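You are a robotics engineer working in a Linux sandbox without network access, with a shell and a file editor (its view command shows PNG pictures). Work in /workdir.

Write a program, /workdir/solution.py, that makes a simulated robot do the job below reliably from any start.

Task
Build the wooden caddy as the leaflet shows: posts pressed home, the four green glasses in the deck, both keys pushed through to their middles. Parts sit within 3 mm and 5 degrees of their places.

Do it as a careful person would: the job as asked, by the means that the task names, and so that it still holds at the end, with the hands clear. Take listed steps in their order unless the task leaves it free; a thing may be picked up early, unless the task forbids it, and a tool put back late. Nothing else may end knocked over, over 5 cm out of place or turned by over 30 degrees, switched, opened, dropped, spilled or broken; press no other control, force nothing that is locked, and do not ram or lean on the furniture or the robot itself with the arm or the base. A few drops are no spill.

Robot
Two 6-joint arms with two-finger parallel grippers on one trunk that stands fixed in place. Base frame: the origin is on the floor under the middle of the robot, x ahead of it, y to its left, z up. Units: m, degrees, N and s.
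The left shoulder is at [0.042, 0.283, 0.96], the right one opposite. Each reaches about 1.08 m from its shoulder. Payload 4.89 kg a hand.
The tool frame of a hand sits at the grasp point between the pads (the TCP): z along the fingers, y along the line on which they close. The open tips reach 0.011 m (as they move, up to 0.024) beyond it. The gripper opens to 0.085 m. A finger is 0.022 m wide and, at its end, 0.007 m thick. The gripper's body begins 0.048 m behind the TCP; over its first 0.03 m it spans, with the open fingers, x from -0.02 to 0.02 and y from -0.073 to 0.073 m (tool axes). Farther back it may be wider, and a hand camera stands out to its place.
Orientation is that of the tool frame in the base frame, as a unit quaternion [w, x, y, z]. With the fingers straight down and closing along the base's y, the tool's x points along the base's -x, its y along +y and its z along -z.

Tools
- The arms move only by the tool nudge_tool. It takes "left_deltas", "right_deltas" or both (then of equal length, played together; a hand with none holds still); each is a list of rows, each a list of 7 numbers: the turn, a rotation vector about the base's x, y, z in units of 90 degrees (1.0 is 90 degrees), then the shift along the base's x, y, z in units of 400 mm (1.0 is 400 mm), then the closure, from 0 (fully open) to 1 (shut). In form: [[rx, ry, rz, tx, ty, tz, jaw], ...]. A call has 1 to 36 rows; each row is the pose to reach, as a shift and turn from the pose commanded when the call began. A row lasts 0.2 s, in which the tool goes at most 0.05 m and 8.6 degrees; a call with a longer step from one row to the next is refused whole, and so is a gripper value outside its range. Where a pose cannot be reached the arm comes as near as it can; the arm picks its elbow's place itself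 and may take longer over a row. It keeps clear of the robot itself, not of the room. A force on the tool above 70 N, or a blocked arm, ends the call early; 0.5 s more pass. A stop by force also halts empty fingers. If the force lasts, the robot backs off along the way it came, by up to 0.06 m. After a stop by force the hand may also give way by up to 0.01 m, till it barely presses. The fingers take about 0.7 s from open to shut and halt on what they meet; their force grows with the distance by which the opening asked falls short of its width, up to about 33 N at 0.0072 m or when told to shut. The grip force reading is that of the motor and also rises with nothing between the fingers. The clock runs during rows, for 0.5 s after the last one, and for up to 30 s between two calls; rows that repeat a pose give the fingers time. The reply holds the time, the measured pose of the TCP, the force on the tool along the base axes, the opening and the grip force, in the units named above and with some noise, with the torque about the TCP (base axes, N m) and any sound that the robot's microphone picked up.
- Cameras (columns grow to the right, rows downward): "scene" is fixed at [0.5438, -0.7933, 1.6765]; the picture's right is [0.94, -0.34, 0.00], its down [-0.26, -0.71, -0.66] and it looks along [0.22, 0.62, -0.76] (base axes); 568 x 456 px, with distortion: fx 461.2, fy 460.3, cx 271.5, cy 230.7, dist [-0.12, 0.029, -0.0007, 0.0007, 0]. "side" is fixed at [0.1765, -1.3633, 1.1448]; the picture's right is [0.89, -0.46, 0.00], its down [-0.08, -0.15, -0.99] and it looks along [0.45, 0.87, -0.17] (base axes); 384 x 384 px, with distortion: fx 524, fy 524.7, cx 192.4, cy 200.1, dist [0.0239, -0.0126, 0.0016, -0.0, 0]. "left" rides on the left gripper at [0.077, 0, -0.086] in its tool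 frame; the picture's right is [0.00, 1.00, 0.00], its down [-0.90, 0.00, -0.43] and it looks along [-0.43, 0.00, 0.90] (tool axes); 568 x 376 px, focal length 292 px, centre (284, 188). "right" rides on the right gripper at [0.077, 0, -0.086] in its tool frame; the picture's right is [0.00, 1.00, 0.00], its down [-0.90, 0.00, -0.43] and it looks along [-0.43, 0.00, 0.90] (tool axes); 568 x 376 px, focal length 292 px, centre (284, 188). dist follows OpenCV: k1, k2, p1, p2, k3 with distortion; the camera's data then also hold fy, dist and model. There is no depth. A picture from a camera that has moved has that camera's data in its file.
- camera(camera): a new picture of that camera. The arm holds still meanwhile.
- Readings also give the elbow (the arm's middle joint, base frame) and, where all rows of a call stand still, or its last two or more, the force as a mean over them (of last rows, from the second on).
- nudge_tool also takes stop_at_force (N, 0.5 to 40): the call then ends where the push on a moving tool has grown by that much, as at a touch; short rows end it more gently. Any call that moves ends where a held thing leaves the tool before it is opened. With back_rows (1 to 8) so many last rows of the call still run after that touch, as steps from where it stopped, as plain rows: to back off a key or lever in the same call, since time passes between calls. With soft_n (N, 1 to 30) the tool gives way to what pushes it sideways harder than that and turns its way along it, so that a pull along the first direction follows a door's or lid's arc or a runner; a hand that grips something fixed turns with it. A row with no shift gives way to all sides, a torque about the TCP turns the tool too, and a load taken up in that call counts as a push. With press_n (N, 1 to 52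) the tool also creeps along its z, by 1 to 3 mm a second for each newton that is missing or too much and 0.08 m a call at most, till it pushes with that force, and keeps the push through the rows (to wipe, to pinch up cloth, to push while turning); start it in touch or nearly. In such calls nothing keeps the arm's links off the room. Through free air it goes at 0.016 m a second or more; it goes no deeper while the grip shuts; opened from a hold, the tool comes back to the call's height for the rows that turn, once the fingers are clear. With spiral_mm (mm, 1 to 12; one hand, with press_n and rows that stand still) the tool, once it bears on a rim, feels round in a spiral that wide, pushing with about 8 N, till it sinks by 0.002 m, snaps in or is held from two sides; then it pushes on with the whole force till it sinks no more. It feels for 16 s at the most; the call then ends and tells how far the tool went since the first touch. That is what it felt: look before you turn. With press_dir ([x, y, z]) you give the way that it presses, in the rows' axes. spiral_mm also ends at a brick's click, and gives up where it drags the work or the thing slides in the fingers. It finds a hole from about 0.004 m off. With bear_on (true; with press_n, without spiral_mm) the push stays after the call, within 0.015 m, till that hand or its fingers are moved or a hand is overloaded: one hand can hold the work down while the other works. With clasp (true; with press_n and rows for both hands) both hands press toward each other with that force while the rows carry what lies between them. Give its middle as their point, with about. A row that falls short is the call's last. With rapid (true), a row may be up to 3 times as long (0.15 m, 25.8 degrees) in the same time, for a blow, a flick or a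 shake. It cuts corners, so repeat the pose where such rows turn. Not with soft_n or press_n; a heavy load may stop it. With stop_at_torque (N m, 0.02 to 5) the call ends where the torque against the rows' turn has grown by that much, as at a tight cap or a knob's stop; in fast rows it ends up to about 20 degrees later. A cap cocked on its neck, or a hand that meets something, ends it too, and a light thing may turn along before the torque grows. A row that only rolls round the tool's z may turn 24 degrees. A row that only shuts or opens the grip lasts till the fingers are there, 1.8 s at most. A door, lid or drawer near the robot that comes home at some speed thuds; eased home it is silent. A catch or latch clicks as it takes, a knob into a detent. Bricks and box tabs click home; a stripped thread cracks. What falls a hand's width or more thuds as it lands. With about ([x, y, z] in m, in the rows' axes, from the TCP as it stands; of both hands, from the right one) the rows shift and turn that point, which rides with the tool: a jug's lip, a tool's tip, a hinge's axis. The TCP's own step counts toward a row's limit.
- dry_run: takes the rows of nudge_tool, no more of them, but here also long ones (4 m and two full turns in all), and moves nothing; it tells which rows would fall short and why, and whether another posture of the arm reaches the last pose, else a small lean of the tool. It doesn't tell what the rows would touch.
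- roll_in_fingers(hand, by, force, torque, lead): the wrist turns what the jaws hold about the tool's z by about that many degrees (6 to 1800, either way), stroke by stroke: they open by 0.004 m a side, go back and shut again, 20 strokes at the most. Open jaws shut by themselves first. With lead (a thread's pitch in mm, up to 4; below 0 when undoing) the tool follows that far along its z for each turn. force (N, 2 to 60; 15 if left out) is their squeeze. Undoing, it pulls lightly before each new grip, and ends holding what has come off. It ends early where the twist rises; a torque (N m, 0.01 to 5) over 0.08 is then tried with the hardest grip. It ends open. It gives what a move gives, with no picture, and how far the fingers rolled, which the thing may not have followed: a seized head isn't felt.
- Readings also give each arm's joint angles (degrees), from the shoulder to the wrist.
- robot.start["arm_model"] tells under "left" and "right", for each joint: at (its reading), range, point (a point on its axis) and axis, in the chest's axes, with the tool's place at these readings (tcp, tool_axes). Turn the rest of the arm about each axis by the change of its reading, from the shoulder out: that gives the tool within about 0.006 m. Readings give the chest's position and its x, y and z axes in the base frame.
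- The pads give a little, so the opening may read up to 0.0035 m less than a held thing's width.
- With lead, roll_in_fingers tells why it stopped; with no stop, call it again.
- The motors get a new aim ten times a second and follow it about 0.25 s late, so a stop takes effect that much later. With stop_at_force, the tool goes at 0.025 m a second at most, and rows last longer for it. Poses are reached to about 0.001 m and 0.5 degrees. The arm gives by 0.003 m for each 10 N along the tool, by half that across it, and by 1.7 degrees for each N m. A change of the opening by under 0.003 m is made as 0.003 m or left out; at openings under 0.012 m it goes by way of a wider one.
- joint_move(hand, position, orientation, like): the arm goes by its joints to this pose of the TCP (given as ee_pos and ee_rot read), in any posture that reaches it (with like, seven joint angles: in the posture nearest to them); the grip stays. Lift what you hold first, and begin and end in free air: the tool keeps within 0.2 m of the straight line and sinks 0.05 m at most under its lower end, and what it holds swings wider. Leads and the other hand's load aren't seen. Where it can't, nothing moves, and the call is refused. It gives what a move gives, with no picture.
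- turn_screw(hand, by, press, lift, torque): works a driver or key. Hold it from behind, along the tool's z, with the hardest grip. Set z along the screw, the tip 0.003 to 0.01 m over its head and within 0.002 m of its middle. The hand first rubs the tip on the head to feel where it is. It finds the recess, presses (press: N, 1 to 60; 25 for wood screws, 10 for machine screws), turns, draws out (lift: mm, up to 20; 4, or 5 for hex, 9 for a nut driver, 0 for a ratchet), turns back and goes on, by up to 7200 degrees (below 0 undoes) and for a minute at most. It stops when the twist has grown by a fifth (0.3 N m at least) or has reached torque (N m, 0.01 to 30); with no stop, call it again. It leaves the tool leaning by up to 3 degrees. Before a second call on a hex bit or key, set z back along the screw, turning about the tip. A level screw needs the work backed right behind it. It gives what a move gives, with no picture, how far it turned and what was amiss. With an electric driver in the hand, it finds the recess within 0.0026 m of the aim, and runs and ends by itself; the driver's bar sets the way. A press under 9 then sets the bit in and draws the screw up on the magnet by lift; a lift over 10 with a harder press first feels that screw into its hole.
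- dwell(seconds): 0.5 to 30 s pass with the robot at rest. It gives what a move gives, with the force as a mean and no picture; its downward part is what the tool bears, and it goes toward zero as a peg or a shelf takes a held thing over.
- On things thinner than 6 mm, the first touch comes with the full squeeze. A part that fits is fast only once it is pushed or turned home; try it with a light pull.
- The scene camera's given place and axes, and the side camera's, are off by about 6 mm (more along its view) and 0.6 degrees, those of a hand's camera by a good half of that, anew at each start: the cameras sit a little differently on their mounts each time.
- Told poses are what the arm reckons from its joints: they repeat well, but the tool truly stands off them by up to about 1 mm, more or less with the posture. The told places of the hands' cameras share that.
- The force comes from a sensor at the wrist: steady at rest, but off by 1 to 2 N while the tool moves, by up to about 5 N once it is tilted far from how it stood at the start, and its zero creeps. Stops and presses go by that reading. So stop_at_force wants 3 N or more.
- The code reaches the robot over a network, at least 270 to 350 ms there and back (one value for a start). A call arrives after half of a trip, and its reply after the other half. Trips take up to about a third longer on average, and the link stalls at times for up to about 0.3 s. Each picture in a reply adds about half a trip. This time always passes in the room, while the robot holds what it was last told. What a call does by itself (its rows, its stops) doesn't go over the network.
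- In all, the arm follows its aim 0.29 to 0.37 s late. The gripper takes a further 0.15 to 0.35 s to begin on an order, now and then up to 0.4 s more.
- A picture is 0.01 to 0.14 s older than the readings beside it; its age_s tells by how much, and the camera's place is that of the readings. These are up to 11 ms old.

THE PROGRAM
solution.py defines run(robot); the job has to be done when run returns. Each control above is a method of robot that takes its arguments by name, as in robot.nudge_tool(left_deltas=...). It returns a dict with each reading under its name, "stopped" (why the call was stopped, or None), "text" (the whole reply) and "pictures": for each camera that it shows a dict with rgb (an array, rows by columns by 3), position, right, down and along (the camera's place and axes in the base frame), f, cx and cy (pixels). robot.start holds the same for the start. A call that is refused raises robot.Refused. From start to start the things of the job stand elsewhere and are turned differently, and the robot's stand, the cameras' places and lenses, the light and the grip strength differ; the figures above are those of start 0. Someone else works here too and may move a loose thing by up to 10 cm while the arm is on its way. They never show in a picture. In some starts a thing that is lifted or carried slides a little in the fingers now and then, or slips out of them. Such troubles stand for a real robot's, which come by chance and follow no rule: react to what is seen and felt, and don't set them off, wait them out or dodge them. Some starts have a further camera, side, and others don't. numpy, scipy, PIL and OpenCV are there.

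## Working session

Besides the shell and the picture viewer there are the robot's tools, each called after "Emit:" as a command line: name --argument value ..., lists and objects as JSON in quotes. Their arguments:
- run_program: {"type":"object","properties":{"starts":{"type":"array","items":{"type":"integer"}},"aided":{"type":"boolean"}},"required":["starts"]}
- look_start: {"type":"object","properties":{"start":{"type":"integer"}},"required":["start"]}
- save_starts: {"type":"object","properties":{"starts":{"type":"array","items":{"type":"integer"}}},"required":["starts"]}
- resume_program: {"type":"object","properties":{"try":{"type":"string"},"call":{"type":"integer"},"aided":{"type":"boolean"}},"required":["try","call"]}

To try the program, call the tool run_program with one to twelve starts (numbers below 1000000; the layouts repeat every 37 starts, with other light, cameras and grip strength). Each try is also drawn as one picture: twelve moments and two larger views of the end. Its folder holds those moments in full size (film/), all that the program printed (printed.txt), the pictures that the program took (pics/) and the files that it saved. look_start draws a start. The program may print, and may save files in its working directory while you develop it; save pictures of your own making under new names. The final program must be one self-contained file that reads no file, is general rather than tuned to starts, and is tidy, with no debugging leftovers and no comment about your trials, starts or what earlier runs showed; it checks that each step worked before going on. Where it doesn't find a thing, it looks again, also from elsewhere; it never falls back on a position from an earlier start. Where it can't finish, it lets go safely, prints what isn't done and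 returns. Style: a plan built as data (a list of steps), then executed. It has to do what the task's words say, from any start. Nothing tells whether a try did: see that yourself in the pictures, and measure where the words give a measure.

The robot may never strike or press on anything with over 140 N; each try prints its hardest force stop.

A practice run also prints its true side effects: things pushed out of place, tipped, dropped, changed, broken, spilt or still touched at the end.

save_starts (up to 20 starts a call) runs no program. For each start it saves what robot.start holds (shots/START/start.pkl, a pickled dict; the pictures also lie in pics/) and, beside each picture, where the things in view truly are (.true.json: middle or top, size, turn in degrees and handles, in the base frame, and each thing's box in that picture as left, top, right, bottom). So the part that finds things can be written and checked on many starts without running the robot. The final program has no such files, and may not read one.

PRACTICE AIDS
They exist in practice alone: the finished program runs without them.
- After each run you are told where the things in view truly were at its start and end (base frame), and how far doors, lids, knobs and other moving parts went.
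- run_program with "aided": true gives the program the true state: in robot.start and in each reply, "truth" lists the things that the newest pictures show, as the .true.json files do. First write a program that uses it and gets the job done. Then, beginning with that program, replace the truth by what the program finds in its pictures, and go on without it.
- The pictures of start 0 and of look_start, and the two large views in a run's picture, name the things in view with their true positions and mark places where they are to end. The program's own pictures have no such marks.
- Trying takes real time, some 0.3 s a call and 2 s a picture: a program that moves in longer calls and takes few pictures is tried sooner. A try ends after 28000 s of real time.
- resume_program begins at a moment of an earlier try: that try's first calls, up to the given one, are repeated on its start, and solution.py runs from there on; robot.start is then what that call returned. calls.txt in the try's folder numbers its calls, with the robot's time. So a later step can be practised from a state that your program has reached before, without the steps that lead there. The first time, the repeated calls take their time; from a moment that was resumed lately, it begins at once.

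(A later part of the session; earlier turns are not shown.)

```bash
cd /workdir && wc -l src/*.py && cat src/p1_geometry.py src/p2_arm.py
```

```text
  309 src/p1_geometry.py
  393 src/p2_arm.py
  393 src/p3_vision.py
  136 src/p4_scout.py
  238 src/p5_caddy.py
  382 src/p6_job.py
 1851 total
"""Builds the wooden glass caddy: posts, deck, glasses, handle, keys.

The parts are found by matching their known shapes to the hand cameras' pictures. Each step of
PLAN picks a part, measures how it lies in the fingers, fits it and checks the result by sight.
"""
import contextlib
import copy
import itertools
from dataclasses import dataclass
from functools import cached_property

import cv2
import numpy as np
from scipy.spatial.transform import Rotation

MM = 0.001
X, Y, Z = np.eye(3)


class Trouble(Exception):
    """An attempt did not work; the step may be tried anew."""


class Slip(Trouble):
    """A part has left the fingers."""


class Bump(Trouble):
    """An arm has met something where there should have been free air."""


# ------------------------------------------------------------------ poses (4 x 4 matrices)

def frame(axes=np.eye(3), origin=np.zeros(3)):
    axes, origin = np.asarray(axes, float), np.asarray(origin, float)
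    pose = np.zeros(np.broadcast_shapes(axes.shape[:-2], origin.shape[:-1]) + (4, 4))
    pose[..., :3, :3], pose[..., :3, 3], pose[..., 3, 3] = axes, origin, 1
    return pose


def shift(vector):
    return frame(origin=vector)


def matrix(rotvec):
    return Rotation.from_rotvec(rotvec).as_matrix()


def rotvec(axes):
    return Rotation.from_matrix(axes).as_rotvec()


def turn(axis, degrees):
    return frame(matrix(np.multiply.outer(np.radians(degrees), axis)))


def inverse(pose):
    back = np.swapaxes(pose[..., :3, :3], -1, -2)
    return frame(back, -(back @ pose[..., :3, 3:])[..., 0])


def rotate(pose, vectors):
    return vectors @ np.swapaxes(pose[..., :3, :3], -1, -2)


def apply(pose, points):
    origin = pose[..., :3, 3]
    return rotate(pose, points) + (origin if np.ndim(points) == 1 else origin[..., None, :])


def norm(vectors):
    return np.sqrt(np.einsum("...i,...i", vectors, vectors))


def unit(vectors):
    return vectors / np.maximum(norm(vectors), 1e-12)[..., None]


def nudged(pose, step):
    """The pose turned about its own origin by step[:3] and shifted by step[3:] (base axes)."""
    return frame(matrix(step[..., :3]) @ pose[..., :3, :3], pose[..., :3, 3] + step[..., 3:])


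def step_between(start, end):
    spin = rotvec(end[..., :3, :3] @ np.swapaxes(start[..., :3, :3], -1, -2))
    return np.concatenate([spin, end[..., :3, 3] - start[..., :3, 3]], -1)


def heading(azimuth, elevation=0.0):
    azimuth, elevation = np.broadcast_arrays(np.radians(azimuth), np.radians(elevation))
    flat = np.cos(elevation)
    return np.stack([flat * np.cos(azimuth), flat * np.sin(azimuth), np.sin(elevation)], -1)


def azimuth_of(vector):
    return np.degrees(np.arctan2(vector[..., 1], vector[..., 0]))


def cone(direction, sizes):
    """The direction, and rings of directions that are shifted sideways from it by these sizes."""
    return unit(np.vstack([direction, *(direction + size * heading(np.arange(0, 360, 45)) for size in sizes)]))


def grid(*axes):
    """All combinations of the given values, one column for each axis."""
    return np.stack(np.meshgrid(*axes, indexing="ij"), -1).reshape(-1, len(axes)).astype(float)


# ------------------------------------------------------------------ shapes
# A shape's x runs along its length, y across its width and z through its thickness. Its
# stances are the ways it can rest on a floor: a pose, and the height of its clearest edges.

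UPRIGHT = turn(Y, -90)


def box(x, y, z):
    """Middle and half size of a box given by its ranges in mm."""
    ranges = np.array([x, y, z], float) * MM
    return np.array([ranges.mean(1), np.abs(ranges[:, 1] - ranges[:, 0]) / 2])


def box_points(solid, spacing):
    middle, half = solid
    cells = grid(*[np.linspace(-1, 1, int(np.ceil(2 * h / spacing)) + 1) for h in half])
    return middle + half * cells[np.abs(cells).max(1) == 1]


def box_distance(solid, points):
    outside = np.abs(points - solid[0]) - solid[1]
    return norm(np.maximum(outside, 0)) + np.minimum(outside.max(-1), 0)


def box_blocks(solid, eye, points):
    """Which of the sight lines from the eye to the points pass through the box."""
    rays = points - eye
    rays = np.where(np.abs(rays) < 1e-9, 1e-9, rays)
    first, second = (solid[0] - solid[1] - eye) / rays, (solid[0] + solid[1] - eye) / rays
    enter, leave = np.minimum(first, second).max(-1), np.maximum(first, second).min(-1)
    return (enter < leave) & (enter < 1) & (leave > 0)


def balls_block(middles, radii, eyes, points):
    """Which of the sight lines from the eyes to the points pass through one of the balls."""
    rays, centres = (points - eyes)[..., None, :], middles - eyes[..., None, :]
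    along = np.clip((unit(rays) * centres).sum(-1), 0, norm(rays))
    return (norm(unit(rays) * along[..., None] - centres) < radii).any(-1)


def loft(sections, middle=(0, 0, 0)):
    """Edges (start, end, two normals, way into the wood) of a bar with sections (x, half y, half z)."""
    corners = [(1, 1), (-1, 1), (-1, -1), (1, -1)]
    rings = (np.array([[(x, w * a, t * b) for a, b in corners] for x, w, t in sections]) + middle) * MM
    rise = np.diff(rings, axis=0)
    faces = np.stack([unit(rise[:, k, :1] * out - (rise[:, k] @ out)[:, None] * X)
                      for k, out in enumerate([Z, -Y, -Z, Y])], 1)
    edges = []
    for k in range(4):
        before = -X
        for i, normal in enumerate([*faces[:, k], X]):
            if norm(normal) < 0.5:
                continue
            if normal @ before < 0.99:
                edges.append((rings[i, k], rings[i, (k + 1) % 4], before, normal))
            if i < len(faces) and norm(faces[i, k - 1]) > 0.5 and rise[i, k, 0] > 0:
                edges.append((rings[i, k], rings[i + 1, k], normal, faces[i, k - 1]))
            before = normal
    for i, k in itertools.product(range(len(rise)), range(4)):
        if rise[i, k, 0] == 0:
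            edges.append((rings[i, k], rings[i + 1, k], faces[i, 1], corners[k][1] * Z))
    return [(*edge, -unit(edge[2] + edge[3])) for edge in edges]


def opening(middle, first, second, normal, sides=4):
    """Edges of a hole's rim with the half axes first and second: square, or round with many sides."""
    angles = (np.arange(sides + 1) + 0.5) * 2 * np.pi / sides
    ring = (np.outer(np.cos(angles), first) + np.outer(np.sin(angles), second)) / np.cos(np.pi / sides)
    return [((a + middle) * MM, (b + middle) * MM, normal, normal, unit(a + b)) for a, b in zip(ring, ring[1:])]


class Wooden:
    """A shape with sharp edges, sampled for matching, and boxes that stand for its bulk."""

    def __init__(self, name, colour, width, edges, solids, spacing):
        self.name, self.colour, self.width, self.edges, self.solids = name, colour, width, edges, solids
        samples = []
        for start, end, *ways in edges:
            length = norm(end - start)
            count = int(np.ceil(min(length / spacing, np.sqrt(8 * length / spacing))))
            for along in (np.arange(count) + 0.75) / (count + 0.5):
                samples.append([start + along * (end - start), unit(end - start), *ways])
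        self.points, self.tangents, *self.normals, self.inward = np.swapaxes(samples, 0, 1)
        self.skin = np.vstack([box_points(solid, 12 * MM) for solid in solids])
        self.half = np.abs(self.skin).max(0)
        self.stances = [(shift(solids[0][1] * Z), 2 * solids[0][1][2])]

    def outline(self, eye):
        """Points and tangents of the edges that face the eye, and the way inward from each (own axes)."""
        sight = unit(eye - self.points)
        one, other = ((sight * normal).sum(-1) for normal in self.normals)
        least = np.minimum(one, other)
        clear = (np.maximum(one, other) > 0.1) & ((least < 0) | (least > 0.2))
        return self.points[clear], self.tangents[clear], self.inward[clear]

    def distance(self, points):
        return np.min([box_distance(solid, points) for solid in self.solids], 0)


class Glass:
    """A tapered shot glass with its mouth toward +x."""
    name, colour, width, solids = "glass", "green", 46 * MM, []
    HALF, MOUTH, FOOT, WALL = 32 * MM, 23 * MM, 18.7 * MM, 1.6 * MM
    TAPER = np.degrees(np.arctan((MOUTH - FOOT) / (2 * HALF)))

    def __init__(self):
        self.half = np.array([self.HALF, self.MOUTH, self.MOUTH])
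        self.skin = np.vstack([x * X + self.radius(x) * self.spokes(np.arange(0, 360, 30))
                               for x in np.linspace(-1, 1, 5) * self.HALF])
        self.stances = [(shift(self.HALF * Z) @ UPRIGHT, 2 * self.HALF),
                        (shift(self.radius(0) * Z) @ turn(Y, -self.TAPER), self.radius(0))]

    @staticmethod
    def spokes(degrees):
        return np.roll(heading(degrees), 1, axis=-1)

    def radius(self, x):
        return (self.MOUTH + self.FOOT) / 2 + (self.MOUTH - self.FOOT) / 2 * np.clip(x / self.HALF, -1, 1)

    def outline(self, eye):
        """The rim, the foot and the two flanks, in the same form as a wooden shape's edges."""
        spokes = self.spokes(np.arange(0, 360, 10))
        rings = [(self.HALF, self.MOUTH), (self.HALF, self.MOUTH - self.WALL), (-self.HALF, self.FOOT)]
        lines = [(x * X + radius * spokes, np.cross(X, spokes), -2 * (np.sign(x) * X + spokes)) for x, radius in rings]
        cosine = (self.radius(0) + eye[0] * np.tan(np.radians(self.TAPER))) / max(norm(eye[1:]), 1e-6)
        for side in (1, -1) if abs(cosine) < 0.9 else ():
            spoke = self.spokes(azimuth_of(eye[1:]) + side * np.degrees(np.arccos(cosine)))
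            points = np.linspace(self.FOOT * spoke - self.HALF * X, self.MOUTH * spoke + self.HALF * X, 30)
            lines.append(np.broadcast_arrays(points, unit(points[1] - points[0]), -spoke))
        return np.concatenate(lines, 1)

    def distance(self, points):
        along = points[..., 0]
        outside = np.stack([np.abs(along) - self.HALF, norm(points[..., 1:]) - self.radius(along)], -1)
        return norm(np.maximum(outside, 0)) + np.minimum(outside.max(-1), 0)


def plank(name, width, thickness, holes, feet=0):
    """A board of the caddy's length with holes (x, half length, half width, sides), in mm."""
    w, t = width / 2, thickness / 2
    edges = loft([(-163, w, t - feet / 2), (163, w, t - feet / 2)], feet / 2 * Z)
    for (x, a, b, sides), up in itertools.product(holes, (Z, -Z)):
        edges += opening(x * X + t * up, a * X, b * Y, up, sides)
    return Wooden(name, "wood", width * MM, edges, [box((-163, 163), (-w, w), (-t, t))], 3.5 * MM)


def assembly(name, members):
    """One shape made of several wooden ones, each given with its pose, square to the first."""
    edges = [(apply(pose, start), apply(pose, end), *rotate(pose, np.array(ways)))
             for shape, pose in members for start, end, *ways in shape.edges]
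    solids = [np.array([apply(pose, middle), np.abs(rotate(pose, half))])
              for shape, pose in members for middle, half in shape.solids]
    return Wooden(name, "wood", members[0][0].width, edges, solids, 5 * MM)


def work_board():
    """The grey board with the three strips on which deck, handle and keys are laid out."""
    solids = [box((-330, 330), (-170, 170), (-4.5, 4.5)), box((195, 315), (-124, -96), (4.5, 14.5)),
              box((107, 117), (14, 146), (4.5, 14.5)), box((-117, -107), (14, 146), (4.5, 14.5))]
    edges = []
    for middle, (length, w, t) in np.array(solids) / MM:
        edges += loft([(-length, w, t), (length, w, t)], middle)
    return Wooden("board", "grey", 340 * MM, edges, [*solids, box((-330, 330), (-170, 170), (-14.5, 4.5))], 6 * MM)


POST_PLACES = (-136, 136)
GLASS_PLACES = (-87, -29, 29, 87)
BOARD = work_board()
BASE = plank("base", 80, 20, [(x, 9.3, 12.3, 4) for x in POST_PLACES], feet=2)
DECK = plank("deck", 58, 8, [(x, 9.6, 15.6, 4) for x in POST_PLACES] + [(x, 22.4, 22.4, 24) for x in GLASS_PLACES])
HANDLE = plank("handle", 30, 12, [(x, 9.6, 9.6, 4) for x in POST_PLACES])
POST = Wooden(
    "post", "wood", 30 * MM,
    loft([(-86, 11, 8), (-85, 12, 9), (-73, 12, 9), (-73, 24, 9), (-47, 24, 9), (-47, 15, 9), (49, 15, 9),
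          (49, 9, 9), (84, 9, 9), (86, 7, 7)])
    + [edge for side in (Y, -Y) for edge in opening(67 * X + 9 * side, 5.3 * X, 5.3 * Z, side)],
    [box((-86, -73), (-12, 12), (-9, 9)), box((-73, -47), (-24, 24), (-9, 9)),
     box((-47, 49), (-15, 15), (-9, 9)), box((49, 86), (-9, 9), (-9, 9))], 3 * MM)
KEY = Wooden("key", "pale", 10 * MM, loft([(-31.3, 3.6, 3.6), (-30, 5, 5), (30, 5, 5), (31.3, 3.6, 3.6)]),
             [box((-30, 30), (-5, 5), (-5, 5))], 2 * MM)
GLASS = Glass()


@dataclass(eq=False)
class Part:
    shape: object
    pose: np.ndarray = None
    seat: np.ndarray = None  # its pose on the caddy's base, once it is fitted
    last_seen: np.ndarray = None

    def lose(self):
        self.last_seen, self.pose = self.middle, None

    @property
    def middle(self):
        return self.pose[:3, 3]

    def distance(self, points):
        return self.shape.distance(apply(inverse(self.pose), points))


# ------------------------------------------------------------------ the room

TABLE_HEIGHT = 0.76


class Room:
    """What is known of the table: the board, the parts, and the space behind the board to keep out of."""
    BEHIND = [(shift([0, -0.19, -0.0045]) @ turn(X, -55), box((-700, 700), (-330, 0), (-300, 0))),  # the leaflet
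              (np.eye(4), box((-150, 700), (-900, -195), (-10, 70)))]  # the carton

    def __init__(self):
        self.board = Part(BOARD)
        self.parts = []
        self.wary = True  # whether to keep above any place where a missing part might be

    @property
    def table(self):
        return TABLE_HEIGHT if self.board.pose is None else self.board.middle[2] - 4.5 * MM

    def known(self, but=()):
        return [part for part in [self.board, *self.parts] if part.pose is not None and part not in but]

    def loose(self, shape):
        return [part for part in self.known() if part.shape is shape and part.seat is None]

    def missing(self, shape=None):
        return [part for part in self.parts if part.pose is None and part.seat is None and shape in (None, part.shape)]

    def forget(self):
        for part in self.known():
            part.pose = None

    def clearance(self, points, radii=0.0, ignore=(), enough=0.05):
        """For each set of balls (points and radii), its least distance to anything, up to enough."""
        radii = np.broadcast_to(radii, points.shape[:-1])
        free = np.minimum(points[..., 2] - radii - self.table, enough)
        if self.board.pose is None:
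            return (points[..., 2] - radii - self.table - 0.2).min(-1)
        unseen = [0.19 if part.seat is not None else 0.07 for part in self.parts if part.pose is None]
        if unseen and self.wary:
            free = np.minimum(free, points[..., 2] - radii - self.table - max(unseen))
< truncated lines 359-423 >
..."]
        self.upper, self.fore = norm(np.cross(joints[[3, 4]] - joints[[1, 3]], across))
        self.wrist, self.hand = np.abs(np.array(model["axis"][5:]) @ (model["tcp"] - joints[5]))
        self.offset = (joints[6] - joints[0]) @ across
        self.read(robot.start)
        self.aim, self.opening = self.pose, FULL_GAP
        self.rest = shift([0.37, self.sign * 0.49, 1.1]) @ DOWN
        shot = robot.start["pictures"][side]
        camera = frame(np.transpose([shot["right"], shot["down"], shot["along"]]), shot["position"])
        self.mount = self.told_mount = inverse(self.pose) @ camera
        self.grey = np.zeros(2)

    def read(self, reply):
        quaternion = np.roll(reply[f"{self.side}_ee_rot"], -1)
        self.pose = frame(Rotation.from_quat(quaternion).as_matrix(), reply[f"{self.side}_ee_pos"])
        self.force = np.array(reply[f"{self.side}_ft_force"])
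        self.gap = reply[f"{self.side}_finger_gap"]

    # --- kinematics and clearance

    def solve(self, poses):
        """Joint angles (degrees) and the chain of joint places for tool poses, with the elbow up."""
        tool_x, tool_z = poses[..., :3, 0], poses[..., :3, 2]
        knuckle = poses[..., :3, 3] - self.hand * tool_z
        spoke = knuckle - self.foot
        pan = azimuth_of(spoke) - np.degrees(np.arcsin(np.clip(self.offset / norm(spoke[..., :2]), -1, 1)))
        ahead, across = heading(pan), heading(pan + 90)
        link = unit(np.cross(tool_z, across))
        wrist = knuckle - self.wrist * link
        out, up = ((wrist - self.foot) * ahead).sum(-1), wrist[..., 2] - self.foot[2]
        cosine = (out ** 2 + up ** 2 - self.upper ** 2 - self.fore ** 2) / (2 * self.upper * self.fore)
        bend = np.arccos(np.clip(cosine, -1, 1))
        lift = np.arctan2(out, up) - np.arctan2(self.fore * np.sin(bend), self.upper + self.fore * np.cos(bend))
        pitch = lift + bend + np.arctan2(link[..., 2], (link * ahead).sum(-1))
        swing = np.arccos(np.clip(-self.sign * (tool_z * across).sum(-1), -1, 1))
        roll = self.sign * np.arctan2((np.cross(link, tool_x) * tool_z).sum(-1), -(link * tool_x).sum(-1))
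        angles = np.stack([-self.sign * pan, *np.degrees([lift, bend, pitch, swing, roll])], -1)
        elbow = self.foot + self.upper * heading(pan, 90 - np.degrees(lift))
        return angles, (knuckle, wrist, wrist - self.offset * across, elbow)

    def slack(self, poses):
        """Degrees left to the nearest joint limit or singular posture; negative if out of reach."""
        angles = self.solve(poses)[0]
        return np.minimum(angles - [-100, -60, 20, 20, 22, -168], [100, 105, 150, 235, 158, 168] - angles).min(-1)

    def balls(self, poses, hand=HAND_BALLS):
        """Middles and radii of balls that cover the hand, the wrist and the forearm."""
        knuckle, wrist, fore, elbow = self.solve(poses)[1]
        links = [(knuckle, wrist, (0.5, 1.1), 0.05), (wrist, fore, (0.5, 1.1), 0.052),
                 (fore, elbow, np.linspace(0.14, 1, 7), 0.06)]
        middles = np.stack([a + share * (b - a) for a, b, shares, _ in links for share in shares], -2)
        radii = [radius for _, _, shares, radius in links for _ in shares]
        return np.concatenate([apply(poses, hand[:, :3]), middles], -2), np.concatenate([hand[:, 3], radii])

    def bulk(self, poses, gap):
        return self.balls(poses, np.vstack([finger_balls(gap), HAND_BALLS]))

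    @contextlib.contextmanager
    def reserving(self, poses):
        """Keeps the other arm out of the way to these poses."""
        self.reserved = poses, FULL_GAP
        try:
            yield
        finally:
            self.reserved = None

    def space(self):
        """Balls that cover the arm where it is, or along the way that is reserved for it."""
        middles, radii = self.bulk(*(self.reserved or (self.aim[None], self.gap)))
        return middles.reshape(-1, 3), np.tile(radii, len(middles))

    def distance_to_other(self, poses):
        middles, radii = self.bulk(poses, self.gap)
        others, other_radii = self.other.space()
        return (norm(middles[..., None, :] - others) - radii[:, None] - other_radii).min((-1, -2))

    def clearance(self, poses, gap, ignore=(), enough=0.05):
        """Least distance from the room to the fingers or, less a spare, to the rest of the arm."""
        ignore = [*ignore, self.load]
        fingers = np.vstack([box_points(solid, (8 if solid[1][0] < 12 * MM else 20) * MM)
                             for solid in finger_solids(gap)])
        middles, radii = self.balls(poses)
        return np.minimum(self.room.clearance(apply(poses, fingers), 0, ignore, enough),
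                          self.room.clearance(middles, radii + 3 * MM, ignore, enough))

    def travel_clearance(self, poses):
        free = np.minimum(self.clearance(poses, self.gap), self.distance_to_other(poses) - 0.015)
        if self.load:
            skin = apply(poses @ self.grip, self.load.shape.skin)
            free = np.minimum(free, self.room.clearance(skin, ignore=[self.load]))
            others, radii = self.other.space()
            free = np.minimum(free, (norm(skin[..., ::5, None, :] - others) - radii).min((-1, -2)))
        return free

    # --- routes

    def coordinates(self, pose):
        """Position, lean and a yaw that is unwound like the last joint, so that blends stay in range."""
        axis = np.cross(-Z, pose[:3, 2])
        lean = unit(axis) * np.arctan2(norm(axis), -pose[2, 2])
        yaw = azimuth_of(-matrix(-lean) @ pose[:3, 0])
        angles = self.solve(pose)[0]
        yaw += 360 * np.round((self.sign * (angles[5] - angles[0]) - yaw) / 360)
        return np.array([*pose[:3, 3], *lean[:2], np.radians(yaw)])

    @staticmethod
    def blend(start, end, speed):
        """Rows of poses between two coordinates; speed is in m a row."""
        change = end - start
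        rows = max(norm(change[:3]) / speed, np.degrees(norm(change[3:5]) + abs(change[5])) / 8)
        if rows < 1e-3:
            return np.empty((0, 4, 4))
        points = start + eased(int(np.ceil(1.5 * rows)))[:, None] * change
        return frame(matrix(points[:, 3:] * [1, 1, 0]) @ matrix(points[:, 3:] * Z), points[:, :3]) @ DOWN

    def detours(self, start, end):
        """Lists of corners from start to end: straight, over the top, and by way of nearer places."""
        yield [start, end]
        places = grid([0.4, 0.5, 0.6, 0.7], (start[1] + end[1]) / 2 + np.array([-0.12, 0, 0.12]))
        lowest = min(start[2], end[2])
        for height in sorted({*np.arange(lowest, 1.16, 0.035), max(start[2], end[2])}):
            first, last = (np.array([*c[:2], max(c[2], height), *c[3:]]) for c in (start, end))
            yield [start, first, last, end]
            yield [start, first, np.array([*first[:3], *last[3:]]), last, end]
            yield [start, first, np.array([*last[:3], *first[3:]]), last, end]
            for place in places:
                before, after = (np.array([*place, height, *c[3:]]) for c in (start, end))
                yield [start, first, (before + after) / 2, last, end]
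                yield [start, first, before, after, last, end]
                yield [start, before, after, end]

    def route(self, goal):
        """Rows of a short, low and free way to the goal, a roomy one if there is one; or None."""
        free_here, free_there = self.travel_clearance(np.array([self.aim, goal]))
        if free_there < -2 * MM:
            return None
        steep = [(0.015, (4, 4, 0)), (0.015, (1, 1, 0))] if free_here < 0 else []  # up and away from the unknown
        for margin, widening in *steep, (0.025, (0.15, 0.15, 0.15)), (0.015, (0.1, 0.1, 0)):
            rows = self.route_within(goal, margin, np.array(widening))
            if rows is not None:
                return rows
        return None

    def route_within(self, goal, margin, widening):
        """Near its ends, the way need only widen so much for each metre along x, y and z."""
        start, end = self.coordinates(self.aim), self.coordinates(goal)
        ends = np.array([self.aim, goal])
        end_free, least_slack = self.travel_clearance(ends), min(self.slack(ends).min(), 0) - 4
        legs = {}

        def leg(a, b):
            key = a.tobytes() + b.tobytes()
            if key not in legs:
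                poses = self.blend(a, b, 0.025 if self.load else 0.04)
                good = not len(poses) or self.slack(poses).min() > least_slack
                if good and len(poses):
                    needed = end_free - 1.5 * MM + norm(widening * (poses[:, None, :3, 3] - ends[:, :3, 3]))
                    good = (self.travel_clearance(poses) >= np.minimum(needed.min(1), margin)).all()
                legs[key] = poses if good else None
            return legs[key]

        def effort(corners):
            corners = np.array(corners)
            steps, height = np.diff(corners, axis=0), (corners[1:, 2] + corners[:-1, 2]) / 2 - self.room.table
            return (np.hypot(norm(steps[:, :3]), 0.15 * norm(steps[:, 3:])) * (0.1 + height)).sum()

        for corners in sorted(self.detours(start, end), key=effort):
            if all(leg(a, b) is not None for a, b in zip(corners, corners[1:])):
                return np.concatenate([leg(a, b) for a, b in zip(corners, corners[1:])] + [goal[None]])
        return None

    # --- motion

    def play(self, poses, **options):
        """Sends rows of poses and keeps track of the commanded pose. Returns the last reply."""
        for first in range(0, len(poses), 36):
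            chunk = np.array(poses[first:first + 36])
            steps = step_between(self.aim, chunk) / np.repeat([np.pi / 2, 0.4], 3)
            rows = [[*map(float, step), float(1 - self.opening / FULL_GAP)] for step in steps]
            try:
                reply = self.robot.nudge_tool(**{f"{self.side}_deltas": rows}, **options)
            except self.robot.Refused as refusal:
                raise Trouble(f"a move was refused: {refusal}") from None
            self.read(reply)
            self.other.read(reply)
            cut_short = reply["stopped"] or "press_n" in options or "out of reach" in reply["text"]
            error = step_between(chunk[-1], self.pose)
            self.aim = self.pose if cut_short or norm(error[3:]) > 1.5 * MM else nudged(chunk[-1], 0.4 * error)
            if self.load:
                self.follow_load()
            if cut_short:
                break
        return reply

    def line(self, goal, speed, rest=0, wiggle=0.0, **options):
        """Moves straight to the goal, or in a screw line of radius wiggle, and stays for rest rows."""
        step = step_between(self.aim, goal)
        count = max(1, int(np.ceil(max(norm(step[3:]) / speed, np.degrees(norm(step[:3])) / 5))))
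        shares = np.minimum(np.arange(1, count + rest + 1) / count, 1)
        steps = shares[:, None] * step
        if wiggle:
            circle = rotate(pointing(unit(step[None, 3:]), np.zeros(3))[0, 0], heading(50 * np.arange(len(steps))))
            steps[:, 3:] += wiggle * np.sin(np.pi * shares)[:, None] * circle
        return self.play(nudged(self.aim, steps), **options)

    def go(self, goal):
        """Travels to the goal through free air."""
        rows = self.route(goal)
        if rows is None:
            raise Trouble(f"the {self.side} arm has no free way")
        self.play(rows, **self.guard)
        if norm(self.pose[:3, 3] - goal[:3, 3]) > 0.008:
            self.guard = {"stop_at_force": 20}
            reached = norm(step_between(self.pose, rows) * np.repeat([0.1, 1], 3)).argmin()
            self.line(rows[max(reached - 3, 0)], 0.005, **self.guard)
            raise Bump(f"the {self.side} arm stopped short")

    @contextlib.contextmanager
    def backing_out(self, way, outside):
        """In case of trouble, draws the load back against its way in, as far as the pose outside."""
        try:
            yield
        except Trouble:
            if self.load:
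                self.line(shift(way * ((outside - self.aim)[:3, 3] @ way)) @ self.aim, 0.004)
            raise

    def set_gap(self, opening):
        if opening != self.opening:
            self.opening = opening
            self.play([self.aim])

    def has_room(self, pose, gap):
        return self.clearance(pose[None], gap)[0] > 5 * MM

    def open(self, opening=FULL_GAP):
        """Opens the fingers; where something is in their way, it first takes the hand away."""
        if opening > self.opening and not self.has_room(self.aim, opening):
            self.park()
        self.set_gap(opening)

    def holds(self, shape):
        return 0.7 * shape.width < self.gap < shape.width + 3 * MM

    def follow_load(self):
        self.load.pose = self.pose @ self.grip
        if not self.holds(self.load.shape):
            lost, self.load = self.load, None
            lost.lose()
            raise Slip(f"the {lost.shape.name} slipped out of the fingers")

    def park(self):
        if norm(self.aim[:3, 3] - self.rest[:3, 3]) > 0.01:
            self.go(self.rest)

    # --- looking

    def take_best(self, poses, costs, margin=0.02):
        """Goes to the cheapest of the poses that is in reach and free; False if there is none."""
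        poses, costs = poses.reshape(-1, 4, 4), np.broadcast_to(costs, poses.shape[:-2]).ravel()
        usable = np.flatnonzero((self.slack(poses) > 3) & (poses[:, 2, 2] < -0.2) & np.isfinite(costs))
        usable = usable[np.argsort(costs[usable])]
        for first in range(0, len(usable), 24):
            batch = poses[usable[first:first + 24]]
            for pose in batch[self.travel_clearance(batch) > margin][:2]:
                if self.route(pose) is not None:
                    self.go(pose)
                    return True
        return False

    def view(self, target, distance, sight=-Z, yaw=None):
        """A picture of the target from as near the wished distance, sight line and yaw as can be."""
        sights, distances = cone(sight, (0.25, 0.5, 0.9)), distance * np.array([1, 1.25, 1.6])
        above_fingers = shift(-distances[:, None] * Z) @ turn(X, -5) @ inverse(self.mount)
        poses = pointing(sights, target)[:, None] @ above_fingers[:, None]
        wished = self.aim[:3, 1] if yaw is None else heading(yaw + 90)
        costs = (2 * norm(sights - sight)[:, None, None] + 2 * np.log(distances)[:, None]
                 + (0.3 if yaw is None else 1.0) * norm(poses[..., :3, 1] - wished) + 0.5 * poses[..., 2, 2])
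        hidden = balls_block(*self.other.bulk(self.other.aim, self.other.gap), (poses @ self.mount)[..., None, :3, 3],
                             target + 0.03 * np.vstack([np.eye(3), -np.eye(3)]))
        if not self.take_best(poses, costs + 3 * hidden.mean(-1)):
            raise Trouble(f"the {self.side} camera cannot get a view")
        return self.look()

    def look(self):
        return Picture(self, self.robot.camera(camera=self.side)["pictures"][self.side])
```

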